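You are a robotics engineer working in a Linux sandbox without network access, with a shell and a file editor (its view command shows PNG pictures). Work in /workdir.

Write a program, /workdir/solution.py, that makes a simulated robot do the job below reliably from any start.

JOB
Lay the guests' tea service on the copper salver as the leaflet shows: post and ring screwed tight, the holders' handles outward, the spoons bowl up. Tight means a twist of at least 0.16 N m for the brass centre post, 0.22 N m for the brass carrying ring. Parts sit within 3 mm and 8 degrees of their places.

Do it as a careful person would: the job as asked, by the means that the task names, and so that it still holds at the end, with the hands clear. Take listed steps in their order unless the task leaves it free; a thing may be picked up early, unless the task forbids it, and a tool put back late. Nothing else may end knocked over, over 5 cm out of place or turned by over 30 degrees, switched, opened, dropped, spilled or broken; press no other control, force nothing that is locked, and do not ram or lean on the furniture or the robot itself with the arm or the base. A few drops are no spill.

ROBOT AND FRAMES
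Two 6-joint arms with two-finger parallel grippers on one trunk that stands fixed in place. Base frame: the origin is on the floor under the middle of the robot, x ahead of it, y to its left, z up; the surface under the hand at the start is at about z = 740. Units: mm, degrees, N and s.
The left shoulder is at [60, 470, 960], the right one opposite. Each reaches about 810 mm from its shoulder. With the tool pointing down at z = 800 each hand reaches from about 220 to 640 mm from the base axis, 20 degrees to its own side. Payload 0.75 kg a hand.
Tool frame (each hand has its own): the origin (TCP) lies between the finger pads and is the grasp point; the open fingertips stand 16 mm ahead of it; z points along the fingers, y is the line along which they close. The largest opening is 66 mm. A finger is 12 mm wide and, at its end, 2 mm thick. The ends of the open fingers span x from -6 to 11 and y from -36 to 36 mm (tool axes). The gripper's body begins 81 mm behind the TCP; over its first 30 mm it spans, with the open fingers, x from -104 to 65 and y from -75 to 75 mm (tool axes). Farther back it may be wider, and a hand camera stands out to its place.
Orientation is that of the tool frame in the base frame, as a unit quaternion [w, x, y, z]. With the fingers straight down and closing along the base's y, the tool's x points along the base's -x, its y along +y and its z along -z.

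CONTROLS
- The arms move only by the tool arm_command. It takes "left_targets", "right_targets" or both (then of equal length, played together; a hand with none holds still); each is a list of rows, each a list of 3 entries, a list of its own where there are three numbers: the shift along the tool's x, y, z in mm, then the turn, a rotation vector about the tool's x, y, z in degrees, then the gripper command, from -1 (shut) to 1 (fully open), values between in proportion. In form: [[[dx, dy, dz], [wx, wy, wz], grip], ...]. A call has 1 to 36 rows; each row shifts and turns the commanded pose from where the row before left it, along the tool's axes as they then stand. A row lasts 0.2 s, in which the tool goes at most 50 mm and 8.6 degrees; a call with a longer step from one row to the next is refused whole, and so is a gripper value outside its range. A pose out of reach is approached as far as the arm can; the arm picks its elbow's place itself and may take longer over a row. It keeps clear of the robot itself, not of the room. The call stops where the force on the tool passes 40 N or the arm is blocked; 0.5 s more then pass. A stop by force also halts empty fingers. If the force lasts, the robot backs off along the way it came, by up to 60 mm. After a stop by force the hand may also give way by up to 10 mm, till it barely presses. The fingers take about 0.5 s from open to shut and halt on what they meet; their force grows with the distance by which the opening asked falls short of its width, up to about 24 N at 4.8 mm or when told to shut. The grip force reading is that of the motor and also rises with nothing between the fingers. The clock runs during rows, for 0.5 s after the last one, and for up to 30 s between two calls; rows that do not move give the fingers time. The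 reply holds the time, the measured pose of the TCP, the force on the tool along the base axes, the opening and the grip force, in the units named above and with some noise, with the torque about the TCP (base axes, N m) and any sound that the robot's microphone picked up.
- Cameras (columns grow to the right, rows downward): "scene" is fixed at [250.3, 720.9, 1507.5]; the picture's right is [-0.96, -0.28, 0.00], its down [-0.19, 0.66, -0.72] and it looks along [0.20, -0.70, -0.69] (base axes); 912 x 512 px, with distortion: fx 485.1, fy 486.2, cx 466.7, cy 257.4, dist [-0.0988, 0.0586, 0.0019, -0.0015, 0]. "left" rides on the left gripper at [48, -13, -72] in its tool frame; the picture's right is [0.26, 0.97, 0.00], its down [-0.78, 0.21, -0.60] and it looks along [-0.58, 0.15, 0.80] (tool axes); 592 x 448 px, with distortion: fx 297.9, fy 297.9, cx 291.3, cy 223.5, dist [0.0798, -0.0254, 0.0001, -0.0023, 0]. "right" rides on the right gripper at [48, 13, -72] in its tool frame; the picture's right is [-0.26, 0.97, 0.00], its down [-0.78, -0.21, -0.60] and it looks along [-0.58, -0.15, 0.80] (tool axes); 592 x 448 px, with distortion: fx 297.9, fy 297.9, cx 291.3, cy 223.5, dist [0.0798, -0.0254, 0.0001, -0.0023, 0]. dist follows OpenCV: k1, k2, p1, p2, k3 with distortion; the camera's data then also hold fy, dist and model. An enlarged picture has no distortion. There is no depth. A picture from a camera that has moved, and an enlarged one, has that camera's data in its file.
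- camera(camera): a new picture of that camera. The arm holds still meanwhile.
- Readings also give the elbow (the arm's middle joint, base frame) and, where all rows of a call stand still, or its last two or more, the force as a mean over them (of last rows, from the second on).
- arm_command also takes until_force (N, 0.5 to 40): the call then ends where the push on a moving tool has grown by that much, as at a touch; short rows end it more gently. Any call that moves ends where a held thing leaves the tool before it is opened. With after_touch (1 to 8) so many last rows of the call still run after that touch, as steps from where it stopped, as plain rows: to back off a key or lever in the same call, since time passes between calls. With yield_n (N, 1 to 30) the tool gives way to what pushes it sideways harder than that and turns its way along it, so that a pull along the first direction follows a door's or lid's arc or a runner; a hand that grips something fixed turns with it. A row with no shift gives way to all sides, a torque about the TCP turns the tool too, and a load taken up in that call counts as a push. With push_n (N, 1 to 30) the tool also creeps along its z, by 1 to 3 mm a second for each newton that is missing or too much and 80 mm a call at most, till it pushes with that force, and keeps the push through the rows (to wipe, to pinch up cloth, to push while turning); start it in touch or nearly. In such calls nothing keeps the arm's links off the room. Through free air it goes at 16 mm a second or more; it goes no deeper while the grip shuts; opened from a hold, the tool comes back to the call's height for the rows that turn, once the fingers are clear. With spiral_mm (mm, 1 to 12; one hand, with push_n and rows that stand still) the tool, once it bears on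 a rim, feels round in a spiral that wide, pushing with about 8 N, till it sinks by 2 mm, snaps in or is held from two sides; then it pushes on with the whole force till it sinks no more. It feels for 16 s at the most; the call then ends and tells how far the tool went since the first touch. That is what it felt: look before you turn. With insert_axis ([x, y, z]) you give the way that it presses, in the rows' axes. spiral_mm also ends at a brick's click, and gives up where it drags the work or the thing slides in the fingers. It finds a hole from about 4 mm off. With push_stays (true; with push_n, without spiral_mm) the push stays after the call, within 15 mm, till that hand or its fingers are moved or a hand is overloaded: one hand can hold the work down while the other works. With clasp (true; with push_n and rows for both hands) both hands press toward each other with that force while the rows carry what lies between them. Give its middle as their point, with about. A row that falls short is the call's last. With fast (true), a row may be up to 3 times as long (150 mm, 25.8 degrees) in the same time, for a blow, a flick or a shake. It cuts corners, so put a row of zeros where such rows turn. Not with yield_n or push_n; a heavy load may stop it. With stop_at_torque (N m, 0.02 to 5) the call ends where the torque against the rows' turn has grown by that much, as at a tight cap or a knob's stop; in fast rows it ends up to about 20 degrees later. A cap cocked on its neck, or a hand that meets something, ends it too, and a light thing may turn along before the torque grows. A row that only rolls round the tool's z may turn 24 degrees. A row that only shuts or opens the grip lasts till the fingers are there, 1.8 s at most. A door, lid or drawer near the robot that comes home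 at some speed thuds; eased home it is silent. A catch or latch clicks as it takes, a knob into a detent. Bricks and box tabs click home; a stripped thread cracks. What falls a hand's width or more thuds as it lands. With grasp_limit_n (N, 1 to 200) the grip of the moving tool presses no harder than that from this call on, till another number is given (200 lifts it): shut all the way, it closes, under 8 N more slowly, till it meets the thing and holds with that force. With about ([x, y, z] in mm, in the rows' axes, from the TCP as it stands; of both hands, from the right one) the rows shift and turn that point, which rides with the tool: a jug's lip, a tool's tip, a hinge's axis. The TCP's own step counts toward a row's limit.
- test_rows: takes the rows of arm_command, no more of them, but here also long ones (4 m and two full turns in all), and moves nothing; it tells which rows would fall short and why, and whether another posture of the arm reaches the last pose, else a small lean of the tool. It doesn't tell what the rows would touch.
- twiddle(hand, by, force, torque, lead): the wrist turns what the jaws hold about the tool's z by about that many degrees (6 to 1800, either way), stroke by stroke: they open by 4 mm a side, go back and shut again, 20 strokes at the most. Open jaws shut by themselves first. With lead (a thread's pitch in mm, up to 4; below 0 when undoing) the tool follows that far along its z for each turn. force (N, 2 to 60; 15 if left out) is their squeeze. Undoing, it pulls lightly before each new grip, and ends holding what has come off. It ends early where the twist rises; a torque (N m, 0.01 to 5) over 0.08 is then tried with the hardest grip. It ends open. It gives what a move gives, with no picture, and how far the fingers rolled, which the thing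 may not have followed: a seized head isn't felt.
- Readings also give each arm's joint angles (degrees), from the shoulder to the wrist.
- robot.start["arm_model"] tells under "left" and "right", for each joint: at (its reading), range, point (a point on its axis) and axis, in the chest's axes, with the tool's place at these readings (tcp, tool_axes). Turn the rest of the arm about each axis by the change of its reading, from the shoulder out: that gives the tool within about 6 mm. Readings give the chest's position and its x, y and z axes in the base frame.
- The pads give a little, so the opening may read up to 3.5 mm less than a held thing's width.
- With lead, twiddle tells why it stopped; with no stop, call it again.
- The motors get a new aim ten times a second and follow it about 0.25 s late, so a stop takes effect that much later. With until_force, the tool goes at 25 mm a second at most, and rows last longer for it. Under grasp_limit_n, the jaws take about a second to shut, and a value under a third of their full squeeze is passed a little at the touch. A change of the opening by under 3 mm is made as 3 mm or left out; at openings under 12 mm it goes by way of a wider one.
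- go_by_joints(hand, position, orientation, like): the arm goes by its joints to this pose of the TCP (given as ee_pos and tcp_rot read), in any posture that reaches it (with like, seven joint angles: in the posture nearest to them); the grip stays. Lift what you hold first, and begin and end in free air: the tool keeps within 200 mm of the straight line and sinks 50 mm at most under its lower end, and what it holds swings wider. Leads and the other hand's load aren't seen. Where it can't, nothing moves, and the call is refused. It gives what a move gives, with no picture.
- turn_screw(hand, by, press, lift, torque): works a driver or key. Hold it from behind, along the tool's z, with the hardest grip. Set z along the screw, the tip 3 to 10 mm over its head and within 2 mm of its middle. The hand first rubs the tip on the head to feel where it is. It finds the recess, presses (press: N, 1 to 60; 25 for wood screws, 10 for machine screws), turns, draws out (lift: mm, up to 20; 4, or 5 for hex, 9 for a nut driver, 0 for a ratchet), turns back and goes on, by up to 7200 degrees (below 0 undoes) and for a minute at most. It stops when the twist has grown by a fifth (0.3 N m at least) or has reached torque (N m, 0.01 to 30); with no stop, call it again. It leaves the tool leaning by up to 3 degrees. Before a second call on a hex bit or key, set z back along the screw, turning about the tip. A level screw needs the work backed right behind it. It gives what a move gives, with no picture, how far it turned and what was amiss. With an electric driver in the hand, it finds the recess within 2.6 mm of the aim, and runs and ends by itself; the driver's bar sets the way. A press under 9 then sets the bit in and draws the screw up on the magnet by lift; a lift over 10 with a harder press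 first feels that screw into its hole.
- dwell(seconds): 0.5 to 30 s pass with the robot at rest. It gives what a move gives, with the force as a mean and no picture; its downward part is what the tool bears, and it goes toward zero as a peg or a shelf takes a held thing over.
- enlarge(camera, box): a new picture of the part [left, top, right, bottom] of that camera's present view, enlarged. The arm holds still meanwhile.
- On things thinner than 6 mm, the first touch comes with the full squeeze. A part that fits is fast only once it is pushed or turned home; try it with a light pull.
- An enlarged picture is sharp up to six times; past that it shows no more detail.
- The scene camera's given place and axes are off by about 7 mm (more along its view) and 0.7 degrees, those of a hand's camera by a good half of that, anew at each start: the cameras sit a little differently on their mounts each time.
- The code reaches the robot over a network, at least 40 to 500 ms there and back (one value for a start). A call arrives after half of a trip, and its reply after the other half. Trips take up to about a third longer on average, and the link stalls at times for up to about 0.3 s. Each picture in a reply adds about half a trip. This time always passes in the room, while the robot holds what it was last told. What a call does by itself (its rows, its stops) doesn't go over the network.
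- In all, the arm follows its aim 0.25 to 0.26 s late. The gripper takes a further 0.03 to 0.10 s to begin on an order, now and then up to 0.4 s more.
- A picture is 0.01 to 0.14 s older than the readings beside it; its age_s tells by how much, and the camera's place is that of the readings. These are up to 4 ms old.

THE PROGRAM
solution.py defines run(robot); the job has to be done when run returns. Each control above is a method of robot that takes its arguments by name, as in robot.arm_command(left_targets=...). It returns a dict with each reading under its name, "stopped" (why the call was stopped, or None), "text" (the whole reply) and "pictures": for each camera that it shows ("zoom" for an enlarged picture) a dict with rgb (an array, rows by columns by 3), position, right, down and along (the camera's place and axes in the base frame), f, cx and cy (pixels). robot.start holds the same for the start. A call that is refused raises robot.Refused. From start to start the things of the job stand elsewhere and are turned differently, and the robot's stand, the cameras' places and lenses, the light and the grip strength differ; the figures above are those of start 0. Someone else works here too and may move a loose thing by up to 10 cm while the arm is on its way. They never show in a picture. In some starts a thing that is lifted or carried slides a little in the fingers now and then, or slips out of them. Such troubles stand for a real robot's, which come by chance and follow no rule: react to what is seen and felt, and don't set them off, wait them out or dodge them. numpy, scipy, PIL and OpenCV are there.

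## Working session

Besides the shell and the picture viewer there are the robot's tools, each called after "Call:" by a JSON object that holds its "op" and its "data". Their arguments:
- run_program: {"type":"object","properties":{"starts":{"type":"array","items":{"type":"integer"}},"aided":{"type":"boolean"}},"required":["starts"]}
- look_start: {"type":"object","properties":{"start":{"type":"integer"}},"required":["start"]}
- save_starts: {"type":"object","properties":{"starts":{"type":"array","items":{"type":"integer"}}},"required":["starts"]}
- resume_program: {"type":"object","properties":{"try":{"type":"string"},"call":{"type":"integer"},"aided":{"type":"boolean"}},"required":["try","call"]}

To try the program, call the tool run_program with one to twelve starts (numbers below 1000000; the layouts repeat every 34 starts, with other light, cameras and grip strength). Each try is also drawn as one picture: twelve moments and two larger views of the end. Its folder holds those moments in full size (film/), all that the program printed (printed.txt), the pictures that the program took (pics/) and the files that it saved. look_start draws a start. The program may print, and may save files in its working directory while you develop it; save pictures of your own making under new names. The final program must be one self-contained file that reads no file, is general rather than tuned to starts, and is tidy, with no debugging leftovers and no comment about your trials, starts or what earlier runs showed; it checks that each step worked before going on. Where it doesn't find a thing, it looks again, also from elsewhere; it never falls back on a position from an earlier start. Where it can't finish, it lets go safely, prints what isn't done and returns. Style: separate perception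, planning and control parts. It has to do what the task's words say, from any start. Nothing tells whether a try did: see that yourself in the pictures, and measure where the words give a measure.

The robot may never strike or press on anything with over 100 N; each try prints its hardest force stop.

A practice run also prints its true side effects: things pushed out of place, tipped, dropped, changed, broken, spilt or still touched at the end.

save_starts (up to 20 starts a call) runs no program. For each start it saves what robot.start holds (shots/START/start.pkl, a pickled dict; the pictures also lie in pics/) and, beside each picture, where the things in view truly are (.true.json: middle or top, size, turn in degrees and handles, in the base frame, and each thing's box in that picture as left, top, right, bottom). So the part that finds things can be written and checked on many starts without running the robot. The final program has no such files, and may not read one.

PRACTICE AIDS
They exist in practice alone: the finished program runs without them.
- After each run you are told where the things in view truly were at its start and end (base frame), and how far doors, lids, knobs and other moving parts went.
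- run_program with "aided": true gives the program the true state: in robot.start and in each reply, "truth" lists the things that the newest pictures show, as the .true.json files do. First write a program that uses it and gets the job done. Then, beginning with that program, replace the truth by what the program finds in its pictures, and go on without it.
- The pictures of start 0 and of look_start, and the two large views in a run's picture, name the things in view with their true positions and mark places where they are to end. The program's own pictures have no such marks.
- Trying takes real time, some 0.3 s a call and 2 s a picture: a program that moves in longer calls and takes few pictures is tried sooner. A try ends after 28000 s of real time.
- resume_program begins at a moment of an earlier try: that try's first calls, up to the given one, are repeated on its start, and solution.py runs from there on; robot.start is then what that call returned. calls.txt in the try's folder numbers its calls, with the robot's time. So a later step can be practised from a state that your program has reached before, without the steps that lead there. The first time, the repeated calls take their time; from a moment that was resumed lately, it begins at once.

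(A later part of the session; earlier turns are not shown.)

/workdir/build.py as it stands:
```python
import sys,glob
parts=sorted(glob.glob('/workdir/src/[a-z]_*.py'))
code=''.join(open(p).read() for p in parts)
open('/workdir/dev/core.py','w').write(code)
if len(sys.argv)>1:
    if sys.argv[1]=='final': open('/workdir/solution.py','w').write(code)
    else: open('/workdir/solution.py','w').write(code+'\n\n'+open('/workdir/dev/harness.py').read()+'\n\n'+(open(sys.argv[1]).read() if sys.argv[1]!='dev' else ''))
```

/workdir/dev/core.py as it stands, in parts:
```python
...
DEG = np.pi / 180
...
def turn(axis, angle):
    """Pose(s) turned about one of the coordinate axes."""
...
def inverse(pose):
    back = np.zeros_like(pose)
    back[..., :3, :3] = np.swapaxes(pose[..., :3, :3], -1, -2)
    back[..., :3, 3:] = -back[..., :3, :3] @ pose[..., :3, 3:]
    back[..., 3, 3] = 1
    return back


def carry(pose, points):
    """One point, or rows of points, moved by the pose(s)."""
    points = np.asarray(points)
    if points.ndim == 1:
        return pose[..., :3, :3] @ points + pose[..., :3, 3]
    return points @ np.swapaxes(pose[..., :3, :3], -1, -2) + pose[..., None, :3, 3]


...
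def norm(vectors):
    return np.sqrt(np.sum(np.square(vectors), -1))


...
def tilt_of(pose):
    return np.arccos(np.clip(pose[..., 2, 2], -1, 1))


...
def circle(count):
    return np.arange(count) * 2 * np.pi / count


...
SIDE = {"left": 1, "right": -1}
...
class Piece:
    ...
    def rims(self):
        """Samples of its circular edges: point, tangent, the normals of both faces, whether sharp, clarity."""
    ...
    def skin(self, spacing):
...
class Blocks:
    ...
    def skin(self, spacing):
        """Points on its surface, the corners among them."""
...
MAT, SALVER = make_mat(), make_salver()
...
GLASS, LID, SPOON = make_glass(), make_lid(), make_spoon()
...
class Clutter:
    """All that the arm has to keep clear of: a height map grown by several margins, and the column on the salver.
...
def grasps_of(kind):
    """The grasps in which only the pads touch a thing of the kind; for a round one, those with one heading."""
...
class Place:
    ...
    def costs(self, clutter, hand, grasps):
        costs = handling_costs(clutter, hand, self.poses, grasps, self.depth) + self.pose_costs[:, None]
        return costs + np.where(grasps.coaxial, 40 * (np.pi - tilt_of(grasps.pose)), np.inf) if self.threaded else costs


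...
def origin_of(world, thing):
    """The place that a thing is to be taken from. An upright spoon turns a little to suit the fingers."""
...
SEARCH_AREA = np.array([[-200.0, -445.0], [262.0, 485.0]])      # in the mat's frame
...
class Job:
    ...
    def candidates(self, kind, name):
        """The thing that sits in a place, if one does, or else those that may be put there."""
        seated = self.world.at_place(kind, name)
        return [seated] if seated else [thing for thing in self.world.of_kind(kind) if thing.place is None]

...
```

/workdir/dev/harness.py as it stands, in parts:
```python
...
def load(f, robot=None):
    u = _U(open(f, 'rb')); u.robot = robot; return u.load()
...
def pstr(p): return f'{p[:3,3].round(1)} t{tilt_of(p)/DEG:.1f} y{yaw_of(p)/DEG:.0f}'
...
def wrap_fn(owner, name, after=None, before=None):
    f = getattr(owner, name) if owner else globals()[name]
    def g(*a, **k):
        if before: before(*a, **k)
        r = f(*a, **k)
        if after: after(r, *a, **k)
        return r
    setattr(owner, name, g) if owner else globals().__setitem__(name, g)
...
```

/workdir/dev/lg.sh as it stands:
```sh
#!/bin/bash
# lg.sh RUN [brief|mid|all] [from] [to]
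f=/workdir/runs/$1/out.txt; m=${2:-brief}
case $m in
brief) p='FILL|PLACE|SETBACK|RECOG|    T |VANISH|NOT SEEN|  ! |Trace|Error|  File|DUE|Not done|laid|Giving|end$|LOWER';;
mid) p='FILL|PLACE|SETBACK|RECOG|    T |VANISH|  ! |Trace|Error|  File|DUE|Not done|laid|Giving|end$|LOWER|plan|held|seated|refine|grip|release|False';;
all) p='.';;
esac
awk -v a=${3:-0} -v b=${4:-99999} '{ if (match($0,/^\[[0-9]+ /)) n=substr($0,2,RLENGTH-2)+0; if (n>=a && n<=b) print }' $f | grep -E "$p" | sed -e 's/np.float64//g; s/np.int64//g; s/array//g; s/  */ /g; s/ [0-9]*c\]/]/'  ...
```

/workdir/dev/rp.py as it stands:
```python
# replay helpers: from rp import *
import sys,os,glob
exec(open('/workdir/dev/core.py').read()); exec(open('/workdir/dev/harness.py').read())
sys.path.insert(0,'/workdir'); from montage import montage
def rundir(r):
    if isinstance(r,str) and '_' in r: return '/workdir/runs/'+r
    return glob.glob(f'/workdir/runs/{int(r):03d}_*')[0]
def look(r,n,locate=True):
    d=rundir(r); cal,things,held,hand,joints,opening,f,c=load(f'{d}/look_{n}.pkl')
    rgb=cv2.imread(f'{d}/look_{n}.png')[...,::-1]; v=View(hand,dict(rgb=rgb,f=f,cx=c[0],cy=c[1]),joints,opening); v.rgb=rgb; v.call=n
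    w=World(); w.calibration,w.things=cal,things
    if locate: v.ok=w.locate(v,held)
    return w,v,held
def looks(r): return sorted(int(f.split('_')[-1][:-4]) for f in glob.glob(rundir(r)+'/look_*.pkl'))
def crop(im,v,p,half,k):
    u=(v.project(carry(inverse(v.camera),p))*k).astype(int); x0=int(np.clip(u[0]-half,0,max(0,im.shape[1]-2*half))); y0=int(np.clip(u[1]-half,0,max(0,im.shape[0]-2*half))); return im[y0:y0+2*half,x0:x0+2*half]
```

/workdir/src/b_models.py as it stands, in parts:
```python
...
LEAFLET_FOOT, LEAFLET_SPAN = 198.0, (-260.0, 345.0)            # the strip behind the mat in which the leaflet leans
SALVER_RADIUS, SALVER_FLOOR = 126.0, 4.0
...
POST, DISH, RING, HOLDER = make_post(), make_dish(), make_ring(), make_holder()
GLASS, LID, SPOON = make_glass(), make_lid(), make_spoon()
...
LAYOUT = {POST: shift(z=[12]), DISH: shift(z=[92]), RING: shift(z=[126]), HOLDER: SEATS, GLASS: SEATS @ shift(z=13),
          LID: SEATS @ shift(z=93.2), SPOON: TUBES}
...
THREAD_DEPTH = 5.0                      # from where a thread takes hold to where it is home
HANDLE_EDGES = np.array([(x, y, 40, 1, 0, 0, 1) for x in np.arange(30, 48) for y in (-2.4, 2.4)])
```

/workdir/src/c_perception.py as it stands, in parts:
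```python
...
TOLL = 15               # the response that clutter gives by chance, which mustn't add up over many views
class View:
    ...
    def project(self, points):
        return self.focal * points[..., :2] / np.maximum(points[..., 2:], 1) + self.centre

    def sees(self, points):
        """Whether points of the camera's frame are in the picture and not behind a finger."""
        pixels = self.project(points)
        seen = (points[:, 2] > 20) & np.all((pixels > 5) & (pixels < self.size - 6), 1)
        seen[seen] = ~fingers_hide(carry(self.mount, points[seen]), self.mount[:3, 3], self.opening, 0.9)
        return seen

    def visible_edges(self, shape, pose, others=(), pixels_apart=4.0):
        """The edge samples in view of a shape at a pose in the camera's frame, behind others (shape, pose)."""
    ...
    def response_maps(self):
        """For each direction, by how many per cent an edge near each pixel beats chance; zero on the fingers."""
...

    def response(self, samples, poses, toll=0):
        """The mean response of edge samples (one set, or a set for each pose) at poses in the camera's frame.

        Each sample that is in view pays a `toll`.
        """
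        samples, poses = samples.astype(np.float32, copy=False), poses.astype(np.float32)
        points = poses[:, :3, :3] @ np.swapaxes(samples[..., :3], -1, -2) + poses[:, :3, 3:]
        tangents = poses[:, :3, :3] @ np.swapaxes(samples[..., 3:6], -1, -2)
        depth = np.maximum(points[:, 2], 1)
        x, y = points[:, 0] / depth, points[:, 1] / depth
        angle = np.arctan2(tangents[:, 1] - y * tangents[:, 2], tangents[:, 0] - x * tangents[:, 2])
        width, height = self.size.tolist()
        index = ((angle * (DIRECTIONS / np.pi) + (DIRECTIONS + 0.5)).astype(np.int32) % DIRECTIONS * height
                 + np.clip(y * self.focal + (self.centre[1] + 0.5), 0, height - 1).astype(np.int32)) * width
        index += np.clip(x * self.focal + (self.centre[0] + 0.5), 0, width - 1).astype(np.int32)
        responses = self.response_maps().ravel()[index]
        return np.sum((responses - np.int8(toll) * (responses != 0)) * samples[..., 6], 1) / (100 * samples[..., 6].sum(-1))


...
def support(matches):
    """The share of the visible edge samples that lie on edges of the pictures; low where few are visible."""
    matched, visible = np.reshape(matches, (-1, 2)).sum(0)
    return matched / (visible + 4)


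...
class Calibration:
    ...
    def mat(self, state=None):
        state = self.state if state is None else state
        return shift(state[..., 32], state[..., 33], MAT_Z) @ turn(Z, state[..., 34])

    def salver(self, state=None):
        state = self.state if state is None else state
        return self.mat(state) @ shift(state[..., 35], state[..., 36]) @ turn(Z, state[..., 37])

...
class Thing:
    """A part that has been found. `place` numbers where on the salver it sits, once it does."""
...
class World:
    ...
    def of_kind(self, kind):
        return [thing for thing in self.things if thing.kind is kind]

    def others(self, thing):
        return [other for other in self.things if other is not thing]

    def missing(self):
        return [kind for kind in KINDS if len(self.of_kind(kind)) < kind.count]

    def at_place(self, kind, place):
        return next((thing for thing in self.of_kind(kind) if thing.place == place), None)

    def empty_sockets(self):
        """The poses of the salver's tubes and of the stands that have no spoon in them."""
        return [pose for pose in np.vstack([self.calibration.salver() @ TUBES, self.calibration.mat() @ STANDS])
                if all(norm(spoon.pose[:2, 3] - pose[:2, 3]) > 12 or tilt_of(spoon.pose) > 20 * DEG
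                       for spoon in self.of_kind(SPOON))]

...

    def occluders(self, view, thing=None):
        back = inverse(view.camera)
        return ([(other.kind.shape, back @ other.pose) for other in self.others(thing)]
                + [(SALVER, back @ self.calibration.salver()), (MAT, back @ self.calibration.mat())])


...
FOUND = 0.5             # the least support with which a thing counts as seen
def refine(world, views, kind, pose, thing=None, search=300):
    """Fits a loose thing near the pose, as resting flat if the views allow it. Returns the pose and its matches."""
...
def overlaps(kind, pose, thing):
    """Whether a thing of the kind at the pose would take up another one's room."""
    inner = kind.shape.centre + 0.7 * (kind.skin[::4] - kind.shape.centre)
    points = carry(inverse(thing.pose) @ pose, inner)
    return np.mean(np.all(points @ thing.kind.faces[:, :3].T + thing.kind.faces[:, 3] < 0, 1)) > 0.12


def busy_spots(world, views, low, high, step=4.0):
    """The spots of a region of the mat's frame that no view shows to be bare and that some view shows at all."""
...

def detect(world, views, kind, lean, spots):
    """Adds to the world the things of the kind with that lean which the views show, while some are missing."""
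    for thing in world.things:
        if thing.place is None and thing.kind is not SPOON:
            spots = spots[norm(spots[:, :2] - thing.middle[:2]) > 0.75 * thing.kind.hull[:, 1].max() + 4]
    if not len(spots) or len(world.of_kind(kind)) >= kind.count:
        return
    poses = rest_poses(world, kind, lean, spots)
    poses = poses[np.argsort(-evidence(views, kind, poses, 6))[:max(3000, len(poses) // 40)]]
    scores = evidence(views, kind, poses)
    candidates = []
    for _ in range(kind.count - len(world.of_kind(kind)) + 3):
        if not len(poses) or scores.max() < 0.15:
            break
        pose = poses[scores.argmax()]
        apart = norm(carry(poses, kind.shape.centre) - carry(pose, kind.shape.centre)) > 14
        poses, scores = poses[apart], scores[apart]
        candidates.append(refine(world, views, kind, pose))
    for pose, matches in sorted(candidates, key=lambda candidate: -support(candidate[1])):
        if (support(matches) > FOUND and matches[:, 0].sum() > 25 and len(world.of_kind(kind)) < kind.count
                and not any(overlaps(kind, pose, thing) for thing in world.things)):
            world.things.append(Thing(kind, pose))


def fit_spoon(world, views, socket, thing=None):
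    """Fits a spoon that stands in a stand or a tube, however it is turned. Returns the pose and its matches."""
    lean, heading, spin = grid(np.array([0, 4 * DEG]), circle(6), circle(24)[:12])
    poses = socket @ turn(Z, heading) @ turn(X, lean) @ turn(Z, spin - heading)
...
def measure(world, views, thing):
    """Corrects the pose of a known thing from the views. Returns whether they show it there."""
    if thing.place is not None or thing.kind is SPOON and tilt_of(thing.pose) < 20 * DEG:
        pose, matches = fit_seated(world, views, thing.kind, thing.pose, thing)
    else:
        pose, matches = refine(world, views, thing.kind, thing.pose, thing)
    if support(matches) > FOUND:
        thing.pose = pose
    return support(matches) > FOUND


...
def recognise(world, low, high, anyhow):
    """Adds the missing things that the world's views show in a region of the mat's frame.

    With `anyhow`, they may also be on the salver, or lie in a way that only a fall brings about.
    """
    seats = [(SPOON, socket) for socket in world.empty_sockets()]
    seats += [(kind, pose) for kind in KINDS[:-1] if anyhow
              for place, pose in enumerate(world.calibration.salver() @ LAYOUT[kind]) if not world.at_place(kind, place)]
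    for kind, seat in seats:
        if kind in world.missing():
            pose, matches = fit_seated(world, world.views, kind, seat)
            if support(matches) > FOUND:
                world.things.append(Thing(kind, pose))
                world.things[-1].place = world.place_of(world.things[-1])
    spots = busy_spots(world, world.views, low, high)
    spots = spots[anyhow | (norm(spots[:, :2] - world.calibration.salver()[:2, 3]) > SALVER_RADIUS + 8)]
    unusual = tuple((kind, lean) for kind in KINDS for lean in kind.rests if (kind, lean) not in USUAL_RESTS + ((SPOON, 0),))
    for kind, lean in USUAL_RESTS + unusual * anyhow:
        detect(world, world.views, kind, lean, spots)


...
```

```bash
cd /workdir; python3 - <<'E'
p='src/c_perception.py'; s=open(p).read()
s=s.replace('''    def response(self, samples, poses, toll=0):''','''    def discount(self, shape, pose):
        """Takes the edges of a known shape at a pose out of the response maps."""
        pose, known = inverse(self.camera) @ pose, np.zeros(self.size[::-1], np.uint8)
        if self.sees(carry(pose, shape.rims[::9, :3])).any():
            columns, rows = self.project(carry(pose, self.visible_edges(shape, pose, (), 1.5)[:, :3])).round().astype(int).T
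            known[rows, columns] = 1
            known = cv2.dilate(known, np.ones((5, 5), np.uint8)) > 0
            self.response_maps()[:, known] = np.minimum(self.response_maps()[:, known], TOLL)

    def response(self, samples, poses, toll=0):''')
s=s.replace('''            world.things.append(Thing(kind, pose))


def fit_spoon''','''            world.things.append(Thing(kind, pose))
            for view in views:
                view.discount(kind.shape, pose)


def fit_spoon''')
s=s.replace("if not len(poses) or scores.max() < 0.15:","if not len(poses) or scores.max() < 0.03:")
s=s.replace("for _ in range(kind.count - len(world.of_kind(kind)) + 3):","for _ in range(kind.count - len(world.of_kind(kind)) + 4):")
s=s.replace('''    spots = busy_spots(world, world.views, low, high)
''','''    spots = busy_spots(world, world.views, low, high)
    for view, (shape, pose) in itertools.product(world.views, world.bodies()):
        view.discount(shape, pose)
''')
s=s.replace('''    def occluders(self, view, thing=None):
        back = inverse(view.camera)
        return ([(other.kind.shape, back @ other.pose) for other in self.others(thing)]
                + [(SALVER, back @ self.calibration.salver()), (MAT, back @ self.calibration.mat())])
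''','''    def bodies(self, without=None):
        """The shapes and poses of all that is known, but for one thing."""
        return ([(other.kind.shape, other.pose) for other in self.others(without)]
                + [(SALVER, self.calibration.salver()), (MAT, self.calibration.mat())])

    def occluders(self, view, thing=None):
        return [(shape, inverse(view.camera) @ pose) for shape, pose in self.bodies(thing)]
''')
open(p,'w').write(s)
E
python3 build.py; cd dev; cat > t13.py <<'E'
from rp import *
r=sys.argv[1]; hi=int(sys.argv[2])
vs=[]
for n in looks(r):
    if n>hi: break
    w,v,held=look(r,n); vs.append(v)
w.views=vs; w.things=[]
rl=[]
wrap_fn(None,'refine',lambda res,w,vs,kind,pose,*a,**k: rl.append(f'{kind.name}{tilt_of(pose)/DEG:.0f}:{support(res[1]):.2f}'))
t=time.process_time(); recognise(w,*SEARCH_AREA,len(sys.argv)>3); print(r,len(vs),f'{time.process_time()-t:.0f}s missing',[k.name for k in w.missing()],' '.join(rl))
E
python3 t13.py 026_start2 43 & python3 t13.py 026_start4 48; wait;  python3 t13.py 026_start0 48 & python3 t13.py 026_start7 45; wait; W=200 ./lg.sh 026_start4 mid 48 48 | grep -E "seated" | head
```

```text
026_start2 18 26s missing ['dish'] holder0:0.57 holder0:0.58 holder0:0.71 holder0:0.55 holder12:0.37 holder0:0.28 holder0:0.37 dish0:0.48 dish0:0.19 lid0:0.64 lid0:0.81 lid0:0.51 lid12:0.63 lid0:0.42 lid12:0.41 lid0:0.33 glass0:0.50 glass0:0.60 glass0:0.55 glass0:0.25 glass24:0.40 post0:0.67 ring0:0.62 ring0:0.41 glass86:0.68 glass86:0.35 glass86:0.42 glass86:0.34 glass86:0.37
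026_start4 19 38s missing ['dish', 'holder', 'spoon'] holder0:0.44 holder0:0.57 holder0:0.48 holder0:0.45 holder0:0.33 holder12:0.29 dish0:0.42 dish0:0.28 lid0:0.88 lid0:0.38 lid0:0.86 lid0:0.41 lid0:0.30 lid24:0.81 lid0:0.89 lid12:0.36 glass0:0.49 glass0:0.57 post0:0.57 ring0:0.43 ring0:0.40 ring99:0.56 ring99:0.44 ring99:0.41 glass86:0.54 glass86:0.62 glass86:0.33 glass98:0.45 glass86:0.63 glass98:0.38 glass98:0.49
026_start0 19 26s missing [] holder0:0.64 holder0:0.64 holder0:0.72 holder0:0.62 holder0:0.40 dish0:0.73 dish0:0.40 dish0:0.18 dish0:0.21 lid0:0.78 lid0:0.75 lid0:0.83 lid0:0.85 lid0:0.46 glass0:0.67 glass0:0.63 glass0:0.69 glass0:0.63 glass0:0.48 post0:0.82 ring99:0.78 ring99:0.50 ring99:0.45 ring99:0.45
026_start7 18 33s missing [] holder0:0.61 holder0:0.61 holder0:0.55 holder24:0.60 holder24:0.41 dish0:0.62 dish12:0.57 dish12:0.21 lid0:0.77 lid0:0.66 lid0:0.85 lid24:0.60 glass0:0.64 glass0:0.50 glass0:0.67 glass0:0.44 post0:0.75 ring0:0.39 ring99:0.58 ring99:0.35 ring99:0.40 glass86:0.49 glass86:0.57 glass86:0.28 glass98:0.55 glass98:0.54 glass86:0.56
[48 116s] seated spoon [545.4 290.2 756. ] t4.5 y124 moved [ 0.4 -1.6 0. ] sup 0.26 [[10.0, 28.0], [6.0, 30.0], [0.0, 0.0], [13.0, 51.0], [6.0, 32.0], [0.0, 0.0], [0.0, 0.0], [27.0, 73.0], [0.0, 0.0],
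[48 116s] seated spoon [410.4 291.7 756.2] t6.2 y146 moved [-1.6 1.5 0.2] sup 0.36 [[14.0, 38.0], [16.0, 43.0], [16.0, 59.0], [0.0, 0.0], [0.0, 0.0], [0.0, 0.0], [0.0, 0.0], [3.0, 6.0], [0.0, 0.0], [1
[48 116s] seated spoon [414. 157.2 756.5] t3.7 y111 moved [ 0.4 -0.1 0.5] sup 0.34 [[20.0, 39.0], [0.0, 0.0], [0.0, 0.0], [15.0, 59.0], [0.0, 0.0], [0.0, 0.0], [0.0, 0.0], [0.0, 0.0], [0.0, 0.0], [3.0
[48 116s] seated spoon [546.4 156.5 757.1] t5.7 y110 moved [-0.1 -2.3 1.1] sup 0.31 [[3.0, 29.0], [1.0, 8.0], [0.0, 0.0], [36.0, 76.0], [18.0, 58.0], [0.0, 0.0], [0.0, 0.0], [0.0, 0.0], [0.0, 0.0], [9
[48 116s] seated spoon [625.3 92.5 751.9] t3.1 y25 moved [-0.4 1. -0.1] sup 0.46 [[16.0, 29.0], [0.0, 0.0], [0.0, 0.0], [13.0, 36.0], [0.0, 0.0], [0.0, 0.0], [0.0, 0.0], [0.0, 0.0], [0.0, 0.0], [16.0,
[48 116s] seated spoon [625.9 49.9 750.8] t3.1 y64 moved [-0.3 0.4 -1.2] sup 0.66 [[2.0, 4.0], [0.0, 0.0], [0.0, 0.0], [0.0, 0.0], [20.0, 26.0], [0.0, 0.0], [0.0, 0.0], [0.0, 0.0], [0.0, 0.0], [28.0, 
[48 116s] seated spoon [626.6 8.6 750.4] t3.8 y97 moved [-0.2 1.2 -1.6] sup 0.63 [[0.0, 0.0], [0.0, 0.0], [0.0, 0.0], [0.0, 0.0], [25.0, 53.0], [0.0, 0.0], [0.0, 0.0], [0.0, 0.0], [0.0, 0.0], [25.0, 3
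[48 116s] seated spoon [627.9 -34. 751.6] t4.4 y96 moved [ 0.6 0.6 -0.4] sup 0.73 [[0.0, 0.0], [0.0, 0.0], [0.0, 0.0], [0.0, 0.0], [10.0, 16.0], [0.0, 0.0], [0.0, 0.0], [0.0, 0.0], [0.0, 0.0], [0.0, 0
```

```bash
cd /workdir/dev; cat >> rp.py <<'E'
def survey(r,lo,hi):
    vs=[]
    for n in looks(r):
        if lo<=n<=hi:
            w,v,held=look(r,n); vs.append((v,w.calibration.mat()))
    for v,m in vs: v.camera=w.calibration.mat()@inverse(m)@v.camera
    w.views=[v for v,m in vs]; return w
E
cat > t13.py <<'E'
from rp import *
r=sys.argv[1]; w=survey(r,0,int(sys.argv[2])); w.things=[]
rl=[]
wrap_fn(None,'refine',lambda res,w,vs,kind,pose,*a,**k: rl.append(f'{kind.name}{tilt_of(pose)/DEG:.0f}:{support(res[1]):.2f}'+(f'@{carry(res[0],kind.shape.centre)[:2].round().astype(int)}' if kind is GLASS else '')))
t=time.process_time(); recognise(w,*SEARCH_AREA,len(sys.argv)>3); print(r,len(w.views),f'{time.process_time()-t:.0f}s missing',[k.name for k in w.missing()],' '.join(rl))
E
python3 t13.py 026_start2 43 & python3 t13.py 026_start4 48; wait;  python3 t13.py 026_start0 48 & python3 t13.py 026_start7 45; wait
```

```text
026_start2 18 27s missing [] holder0:0.62 holder0:0.65 holder0:0.66 holder0:0.63 holder12:0.36 holder0:0.31 holder0:0.38 holder0:0.33 dish0:0.53 dish0:0.18 lid0:0.74 lid12:0.69 lid0:0.78 lid0:0.76 lid0:0.32 glass0:0.67@[522 433] glass0:0.68@[437 432] glass0:0.63@[351 432] glass24:0.35@[586 140] post0:0.75 ring0:0.67 ring0:0.41 glass86:0.68@[225 556] glass86:0.42@[553 340] glass86:0.30@[ 226 -220] glass86:0.42@[552 317] glass86:0.38@[641 337]
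026_start4 19 36s missing ['spoon'] holder0:0.58 holder0:0.58 holder0:0.60 holder0:0.53 holder0:0.26 holder12:0.29 dish0:0.57 dish0:0.27 dish0:0.25 lid0:0.86 lid0:0.86 lid0:0.87 lid24:0.90 glass0:0.61@[527 539] glass0:0.63@[442 538] post0:0.64 ring0:0.33 ring0:0.39 ring99:0.80 ring99:0.56 ring99:0.64 glass86:0.53@[669 651] glass86:0.64@[355 674] glass98:0.48@[309 121] glass98:0.51@[309 100] glass98:0.59@[309  81] glass98:0.52@[310  24]
026_start7 18 24s missing [] holder0:0.65 holder0:0.62 holder0:0.62 holder24:0.72 holder24:0.43 dish0:0.61 dish12:0.59 dish12:0.24 lid0:0.80 lid0:0.78 lid0:0.84 lid24:0.75 lid0:0.22 glass0:0.71@[575 436] glass0:0.68@[488 436] glass0:0.63@[402 435] glass0:0.53@[319 505] glass24:0.34@[322 492] post0:0.74 ring0:0.42 ring99:0.80 ring99:0.60 ring99:0.56 ring99:0.57
026_start0 19 25s missing [] holder0:0.65 holder0:0.63 holder0:0.74 holder0:0.64 holder0:0.32 holder0:0.35 dish0:0.67 dish0:0.40 dish0:0.18 dish0:0.21 lid0:0.76 lid0:0.71 lid0:0.87 lid0:0.85 lid0:0.50 glass0:0.61@[626 381] glass0:0.69@[540 383] glass0:0.60@[454 383] glass0:0.63@[354 371] glass0:0.48@[689  42] post0:0.82 ring99:0.71 ring99:0.55 ring99:0.50 ring99:0.46
```

```bash
cd /workdir/dev; cat > t13.py <<'E'
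from rp import *
r=sys.argv[1]; w=survey(r,0,int(sys.argv[2])); w.things=[]
rl=[]
def sc(kind,pose):
    out=[]
    for v in w.views:
        p=inverse(v.camera)@pose
        if norm(p[:3,3])<450 and v.sees(carry(p,kind.skin[::10])).mean()>.5:
            s=v.visible_edges(kind.shape,p,w.occluders(v),2)
            if len(s)>20: out.append((s[:,6].sum(),v.response(s,p[None])[0]))
    out=np.array(out).reshape(-1,2); return out[:,0]@out[:,1]/(out[:,0].sum()+1e-9),len(out)
def cb(res,w,vs,kind,pose,*a,**k):
    if support(res[1])>.4: a,n=sc(kind,res[0]); rl.append(f'{kind.name}{tilt_of(res[0])/DEG:.0f}:{support(res[1]):.2f}/{a:.2f}x{n}@{carry(res[0],kind.shape.centre)[:2].round().astype(int)}')
wrap_fn(None,'refine',cb)
t=time.process_time(); recognise(w,*SEARCH_AREA,len(sys.argv)>3); print(r,len(w.views),f'{time.process_time()-t:.0f}s missing',[k.name for k in w.missing()],' '.join(rl))
E
python3 t13.py 026_start2 43 & python3 t13.py 026_start4 48; wait;  python3 t13.py 026_start0 48 & python3 t13.py 026_start7 45; wait
```

```text
026_start2 18 24s missing [] holder1:0.62/0.53x7@[438 312] holder1:0.65/0.53x6@[523 313] holder1:0.66/0.53x6@[351 312] holder1:0.63/0.53x6@[266 313] dish1:0.53/0.54x4@[253 -78] lid1:0.74/0.50x5@[ 348 -195] lid7:0.69/0.41x6@[ 358 -267] lid0:0.78/0.45x4@[ 524 -199] lid1:0.76/0.46x5@[ 247 -225] glass1:0.67/0.46x4@[522 433] glass1:0.68/0.45x5@[437 432] glass1:0.63/0.44x4@[351 432] post0:0.75/0.35x6@[457 -80] ring0:0.67/0.41x4@[380 -81] ring11:0.41/0.35x1@[ 184 -326] glass86:0.68/0.39x3@[225 556] glass86:0.42/0.19x6@[553 340] glass87:0.42/0.18x7@[552 317]
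026_start4 19 36s missing ['spoon'] holder1:0.58/0.54x6@[444 418] holder1:0.58/0.53x5@[529 419] holder1:0.60/0.50x7@[615 421] holder2:0.53/0.50x5@[334 405] dish0:0.57/0.54x7@[369  29] lid0:0.86/0.53x3@[536 -93] lid0:0.86/0.49x4@[622 -92] lid1:0.87/0.49x3@[ 442 -174] lid21:0.90/0.45x4@[316 -93] glass0:0.61/0.47x5@[527 539] glass0:0.63/0.43x3@[442 538] post0:0.64/0.43x4@[553  25] ring98:0.80/0.46x5@[459  58] ring87:0.56/0.32x4@[451  68] ring87:0.64/0.38x4@[461  67] glass86:0.53/0.43x5@[669 651] glass86:0.64/0.40x3@[355 674] glass101:0.48/0.35x5@[309 121] glass101:0.51/0.37x4@[309 100] glass101:0.59/0.35x4@[309  81] glass101:0.52/0.30x4@[310  24]
026_start7 18 23s missing [] holder1:0.65/0.53x6@[489 316] holder2:0.62/0.50x5@[404 316] holder1:0.62/0.51x5@[574 317] holder23:0.72/0.49x4@[268 304] holder21:0.43/0.34x4@[292 -63] dish0:0.61/0.54x4@[297 -62] dish0:0.59/0.54x4@[297 -62] lid1:0.80/0.52x4@[ 493 -287] lid0:0.78/0.49x4@[ 407 -216] lid0:0.84/0.52x3@[ 578 -195] lid29:0.75/0.48x3@[ 278 -212] glass0:0.71/0.50x5@[575 436] glass0:0.68/0.47x4@[488 436] glass0:0.63/0.45x5@[402 435] glass1:0.53/0.45x5@[319 505] post0:0.74/0.46x4@[510 -77] ring9:0.42/0.21x2@[702  64] ring98:0.80/0.46x8@[414 -74] ring87:0.60/0.33x8@[402 -76] ring92:0.56/0.31x7@[408 -82] ring91:0.57/0.30x8@[407 -69]
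026_start0 19 25s missing [] holder1:0.65/0.52x5@[539 262] holder1:0.63/0.51x7@[626 262] holder1:0.74/0.52x7@[453 263] holder0:0.64/0.52x8@[367 264] dish1:0.67/0.55x4@[ 383 -136] lid1:0.76/0.49x3@[ 365 -249] lid0:0.71/0.46x4@[ 532 -328] lid0:0.87/0.46x4@[ 622 -250] lid0:0.85/0.46x3@[ 605 -325] lid5:0.50/0.25x2@[727  43] glass0:0.61/0.48x5@[626 381] glass0:0.69/0.46x4@[540 383] glass0:0.60/0.45x6@[454 383] glass0:0.63/0.47x3@[354 371] glass4:0.48/0.31x2@[689  42] post0:0.82/0.45x4@[ 556 -131] ring99:0.71/0.48x9@[467 -97] ring90:0.55/0.31x9@[ 477 -102] ring99:0.50/0.33x9@[473 -91] ring98:0.46/0.19x2@[728  27]
```

```bash
cd /workdir/dev; cat > t14.py <<'E'
from rp import *
r=sys.argv[1]; w=survey(r,0,int(sys.argv[2])); w.things=[]
rl=[]
a=circle(40); BAND=np.column_stack([28*np.cos(a),28*np.sin(a),83.8+0*a])
def col(kind,pose):
    out=[]
    for v in w.views:
        p=inverse(v.camera)@pose; pts=carry(p,BAND if kind is GLASS else kind.skin[::5])
        if norm(p[:3,3])<450:
            pts=pts[v.sees(pts)]; u=v.project(pts).round().astype(int); out.append(v.features[u[:,1],u[:,0]])
    out=np.vstack(out); return np.percentile(out[:,1],[25,50,75]).round(2), np.median(out,0).round(2)
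def cb(res,w,vs,kind,pose,*a,**k):
    if support(res[1])>.42: q,m=col(kind,res[0]); rl.append(f'{kind.name}{tilt_of(res[0])/DEG:.0f}:{support(res[1]):.2f}@{carry(res[0],kind.shape.centre)[:2].round().astype(int)} {q} {m[[0,2]]}')
wrap_fn(None,'refine',cb)
recognise(w,*SEARCH_AREA,len(sys.argv)>3); print(r,'\n'.join(rl))
for name,p in (('mat',(-120,-30,0)),('table',(-175,0,-12))):
    q=carry(w.calibration.mat(),p); print(name,[ (v.hand[0],v.features[tuple(v.project(carry(inverse(v.camera),q)).round().astype(int)[::-1])].round(2)) for v in w.views if v.sees(carry(inverse(v.camera),q)[None])[0]][::2])
E
python3 t14.py 026_start4 48 | sed 's/array//g; s/, dtype=float32//g; s/  */ /g' & python3 t14.py 026_start0 48 | sed 's/array//g; s/, dtype=float32//g; s/  */ /g' > /tmp/o; wait; cat /tmp/o
```

```text
026_start4 holder1:0.58@[444 418] [-0.51 -0.3 -0.12] [ 0.81 -0.31]
holder1:0.58@[529 419] [-0.61 -0.33 -0.11] [ 0.76 -0.35]
holder1:0.60@[615 421] [-0.66 -0.4 -0.25] [ 0.8 -0.42]
holder2:0.53@[334 405] [-0.65 -0.41 -0.17] [ 0.91 -0.37]
dish0:0.57@[369 29] [-0.9 -0.57 -0.31] [ 0.84 -0.65]
lid0:0.86@[536 -93] [-0.64 -0.57 -0.38] [ 0.83 -0.62]
lid0:0.86@[622 -92] [-0.65 -0.57 -0.37] [ 0.88 -0.59]
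lid1:0.87@[ 442 -174] [-0.66 -0.6 -0.46] [ 0.86 -0.61]
lid21:0.90@[316 -93] [-0.68 -0.6 -0.41] [ 0.83 -0.6 ]
glass0:0.61@[527 539] [0.03 0.19 0.26] [0.98 0.08]
glass0:0.63@[442 538] [0.11 0.21 0.29] [0.97 0.13]
post0:0.64@[553 25] [-0.58 -0.44 -0.21] [ 0.82 -0.27]
ring98:0.80@[459 58] [-0.4 -0.27 -0.13] [ 0.84 -0.13]
ring87:0.56@[451 68] [-0.36 -0.22 0.04] [ 0.95 -0.1 ]
ring87:0.64@[461 67] [-0.33 -0.21 0.02] [ 0.93 -0.1 ]
glass86:0.53@[669 651] [-0.19 -0.09 0.16] [ 1.13 -0.1 ]
glass86:0.64@[355 674] [-0.17 -0.07 0.17] [ 1.14 -0.06]
glass101:0.48@[309 121] [-0.36 -0.35 -0.32] [ 0.96 -0.26]
glass101:0.51@[309 100] [-0.35 -0.33 -0.3 ] [ 0.96 -0.25]
glass101:0.59@[309 81] [-0.34 -0.32 -0.29] [ 0.96 -0.24]
glass101:0.52@[310 24] [-0.33 -0.31 -0.29] [ 0.96 -0.24]
mat [('l', ([0.66, 0.15, 0.05])), ('l', ([ 0.46, -0.74, -1.2 ])), ('r', ([0.63, 0.3 , 0.22])), ('l', ([ 1.36, -0.15, -0.12]))]
table [('l', ([ 1.43, -0.15, -0.08])), ('l', ([ 1.24, -0.23, -0.14])), ('l', ([ 1.32, -0.15, -0.09])), ('l', ([ 1.38, -0.16, -0.1 ]))]
026_start0 holder1:0.65@[539 262] [-0.59 -0.3 -0.08] [ 0.67 -0.35]
holder1:0.63@[626 262] [-0.66 -0.4 -0.2 ] [ 0.72 -0.43]
holder1:0.74@[453 263] [-0.58 -0.31 -0.16] [ 0.7 -0.36]
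holder0:0.64@[367 264] [-0.65 -0.43 -0.17] [ 0.77 -0.48]
dish1:0.67@[ 383 -136] [-0.81 -0.51 -0.3 ] [ 0.75 -0.58]
lid1:0.76@[ 365 -249] [-0.61 -0.51 -0.35] [ 0.77 -0.53]
lid0:0.71@[ 532 -328] [-0.65 -0.57 -0.45] [ 0.77 -0.6 ]
lid0:0.87@[ 622 -250] [-0.66 -0.57 -0.41] [ 0.75 -0.62]
lid0:0.85@[ 605 -325] [-0.65 -0.57 -0.44] [ 0.77 -0.61]
lid5:0.50@[727 43] [-0.51 -0.47 -0.44] [ 0.87 -0.54]
glass0:0.61@[626 381] [-0.1 0.17 0.3 ] [0.91 0.03]
glass0:0.69@[540 383] [0.17 0.3 0.39] [0.88 0.14]
glass0:0.60@[454 383] [0.2 0.3 0.39] [0.89 0.14]
glass0:0.63@[354 371] [0.08 0.25 0.33] [0.97 0.09]
glass4:0.48@[689 42] [-0.43 -0.3 -0.08] [ 0.87 -0.33]
post0:0.82@[ 556 -131] [-0.47 -0.34 -0.15] [ 0.81 -0.12]
ring99:0.71@[467 -97] [-0.43 -0.25 -0.09] [ 0.78 -0.13]
ring90:0.55@[ 477 -102] [-0.36 -0.2 0.17] [ 0.86 -0.09]
ring99:0.50@[473 -91] [-0.37 -0.2 0.19] [ 0.84 -0.09]
ring98:0.46@[728 27] [-0.51 -0.47 -0.4 ] [ 0.88 -0.54]
mat [('l', ([ 0.79, -0.08, -0.2 ])), ('l', ([ 0.57, -0.88, -1.32])), ('l', ([0.67, 0.2 , 0.04])), ('r', ([0.58, 0.25, 0.1 ]))]
table [('l', ([ 1.25, -0.2 , -0.13])), ('l', ([ 1.36, -0.13, -0.08])), ('l', ([ 1.3 , -0.14, -0.08])), ('r', ([ 1.23, -0.13, -0.08]))]
```

```bash
cd /workdir; python3 - <<'E'
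p='src/c_perception.py'; s=open(p).read()
s=s.replace('''def detect(world, views, kind, lean, spots):''','''def distinctness(world, views, kind, pose):
    """How well the edges of a thing at the pose stand out from clutter; nothing for a glass without its blue band."""
    responses, weights, tints = [0.0], [1.0], [[-1.0]]
    for view in views:
        seen = inverse(view.camera) @ pose
        samples = view.visible_edges(kind.shape, seen, world.occluders(view), 2)
        if norm(seen[:3, 3]) < 450 and len(samples) > 20:
            band = carry(seen, GLASS_BAND)
            columns, rows = view.project(band[view.sees(band)]).round().astype(int).T
            responses, weights = responses + [view.response(samples, seen[None])[0]], weights + [samples[:, 6].sum()]
            tints.append(view.features[rows, columns, 1])
    return np.average(responses, weights=weights) * (kind is not GLASS or np.percentile(np.concatenate(tints), 85) > 0.03)


def detect(world, views, kind, lean, spots):''')
s=s.replace('''        candidates.append(refine(world, views, kind, pose))
    for pose, matches in sorted(candidates, key=lambda candidate: -support(candidate[1])):
        if (support(matches) > FOUND and matches[:, 0].sum() > 25 and len(world.of_kind(kind)) < kind.count
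                and not any(overlaps(kind, pose, thing) for thing in world.things)):
''','''        pose, matches = refine(world, views, kind, pose)
        if support(matches) > 0.9 * FOUND and matches[:, 0].sum() > 25:
            candidates.append((support(matches) + distinctness(world, views, kind, pose), pose))
    for merit, pose in sorted(candidates, key=lambda candidate: -candidate[0]):
        if (merit > 0.88 and len(world.of_kind(kind)) < kind.count
                and not any(overlaps(kind, pose, thing) for thing in world.things)):
''')
s=s.replace('''    seats = [(SPOON, socket) for socket in world.empty_sockets()]
''','''    salver = world.calibration.salver()
    seats = [(SPOON, socket) for socket in world.empty_sockets() if anyhow or norm((socket - salver)[:2, 3]) > SALVER_RADIUS]
''')
s=s.replace("for place, pose in enumerate(world.calibration.salver() @ LAYOUT[kind]) if not world.at_place(kind, place)]","for place, pose in enumerate(salver @ LAYOUT[kind]) if not world.at_place(kind, place)]")
s=s.replace('''            if support(matches) > FOUND:
                world.things.append(Thing(kind, pose))''','''            if support(matches) > FOUND * (1 if anyhow else 0.85):
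                world.things.append(Thing(kind, pose))''')
s=s.replace('''    spots = spots[anyhow | (norm(spots[:, :2] - world.calibration.salver()[:2, 3]) > SALVER_RADIUS + 8)]
''','''    x, y, _ = carry(inverse(world.calibration.mat()), spots).T
    pictured = (x > LEAFLET_FOOT - 8) & (y > LEAFLET_SPAN[0]) & (y < LEAFLET_SPAN[1] - 60)
    spots = spots[~pictured & (anyhow | (norm(spots[:, :2] - salver[:2, 3]) > SALVER_RADIUS + 8))]
''')
open(p,'w').write(s)
p='src/b_models.py'; s=open(p).read()
s=s.replace("HANDLE_EDGES =","GLASS_BAND = carry(turn(Z, circle(40)), [28.0, 0, 83.8])\nHANDLE_EDGES =")
open(p,'w').write(s)
E
python3 build.py; python3 - <<'E'
import json,glob,numpy as np
mx=[]
for s in range(34):
    seen={}
    for f in glob.glob(f'/workdir/shots/{s}/pics/*.true.json'):
        d=json.load(open(f)); d=d['things'] if isinstance(d,dict) and 'things' in d else d
        for t in d: seen[t['name']+str(np.round(t.get('middle',t.get('centre',[0])),0))]=t
    ts=list(seen.values())
    if s==0: print(ts[0])
    key='middle' if 'middle' in ts[0] else 'centre'
    sal=[t for t in ts if 'salver' in t['name']][0][key]
    for t in ts:
        if key in t and any(k in t['name'] for k in('glass','lid','holder','dish')):
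            r=np.subtract(t[key],sal)
            if r[0]>160: mx.append((s,t['name'],r[:2].round().tolist()))
print(mx)
E
cd dev; cat > t15.py <<'E'
from rp import *
job,_=load(rundir(sys.argv[1])+f'/state_{sys.argv[2]}.pkl'); w=job.world
th=w.of_kind(RING)[0]; print(pstr(th.pose), th.pose[:3,:3].round(2))
g=grasps_of(RING); cl=Clutter(w,th)
for hand in SIDE:
    c=origin_of(w,th).costs(cl,hand,g).min(0)+g.cost; k=np.flatnonzero(np.isfinite(c)); print(hand,[(int(i),round(float(c[i]),1),float(g.width[i].round()),int(tilt_of(g.pose[i])/DEG), int(g.depth[i]-8)) for i in k])
E
python3 t15.py 026_start0 330; python3 t15.py 026_start0 301;  W=190 ./lg.sh 026_start0 mid 301 330 | grep -v SETB | head -24
```

```text
{'name': 'copper service salver', 'centre': [485.0, 70.0, 774.0], 'size': [252.0, 252.0, 44.0], 'yaw': -90.0, 'tilt': 0, 'foot_top_z': [752.0, 796.0], 'box': [208, 135, 382, 281]}
[(4, 'blue-rimmed tea glass', [196.0, 425.0]), (13, 'blue-rimmed tea glass', [253.0, 296.0]), (21, 'blue-rimmed tea glass', [174.0, 407.0])]
[348.1 -86.8 762. ] t99.1 y60 [[ 0.5   0.17  0.85]
 [ 0.86 -0.02 -0.51]
 [-0.07  0.99 -0.16]]
left []
right []
[440.7 -95.2 763.2] t98.5 y85 [[ 0.09  0.15  0.99]
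 [ 1.   -0.02 -0.08]
 [ 0.    0.99 -0.15]]
left []
right [(253, 6.9, 40.0, 53, 3), (254, 6.7, 40.0, 71, 3), (255, 7.3, 40.0, 89, 3), (283, 6.5, 40.0, 90, 3), (284, 6.7, 40.0, 72, 3), (330, 6.7, 40.0, 71, 3), (331, 7.3, 40.0, 89, 3), (359, 6.5, 40.0, 90, 3), (360, 6.7, 40.0, 72, 3)]
[301 503s] seated dish [487.4 67.5 843.6] t0.5 y-61 moved [-0.3 0.1 -0.7] sup 0.71 [[270.0, 375.0]]
[301 503s] PLACE dish 0 off [-0.3 -0.1 -0.4] tilt 0.5 yaw -60
[301 503s] FILL ring 0
[301 503s] plan ('ring', '[440.7 -95.2 763.2] t98.5 y85', 'right', (20.5), ([346.77, -86.97, 763.04]))
[301 503s] grip ((359), 'w', (40.2), ([469.23, -97.69, 772.06]), ([-0.15, 0.02, -0.99]))
[305 527s] refine ring [439.8 -93.2 762.5] t99.4 y83 moved [-0.9 2.1 -0.7] sup 0.82 [[143.0, 170.0]]
[305 527s] grip ((283), 'w', (40.2), ([470.77, -97.17, 770.49]), ([-0.16, 0.02, -0.99]))
[308 531s] refine ring [439.9 -93.5 762.8] t99.2 y83 moved [ 0.1 -0.3 0.3] sup 0.79 [[170.0, 211.0]]
[317 543s] grip 0 gap 39.8 24.1
[319 544s] held ring change [-0.4 -0. -0.4 0.6 1.4 -1.1] foot [-29.7 0.3 13.1] [440.1 -93.3 773.3] t98.0 y84 sup 0.73 [[151.0, 202.0]] gap 39.8
[319 544s] release (None, '[346.8 -87. 763. ] t99.0 y60', ([-0.15, 0.08, -0.99]))
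[323 551s] held ring change [-0. 0. 0.8 0.8 -1.5 -0.3] foot [-30.1 0.3 13.1] [344.4 -88.3 776.9] t100.6 y60 sup 0.75 [[153.0, 200.0]] gap 39.8
[323 551s] release (None, '[346.8 -87. 763. ] t99.0 y60', ([-0.14, 0.05, -0.99]))
[325 554s] LOWER short -0.7
[327 556s] grip 56.2 gap 55.8 0.1
[329 559s] grip 56.2 gap 55.8 0.1
[330 559s] locate right False mat [485.8 68.29 -0.39 1.68 -1.04 -0.95] trim [ 0. 0. 0. 0. -0. 0.] tool [ 381. -105. 809.]
[330 559s] refine ring [348.1 -86.8 762. ] t99.1 y60 moved [ 1.4 0. -0.3] sup 0.81 [[149.0, 179.0]]
[330 559s] PLACE ring None off [-113. -170.2 -146.7] tilt 99.1 yaw 61
[330 559s] FILL ring 0
[330 559s] plan None
[330 559s] FILL ring 0
[330 559s] plan None
[330 559s] FILL ring 0
```

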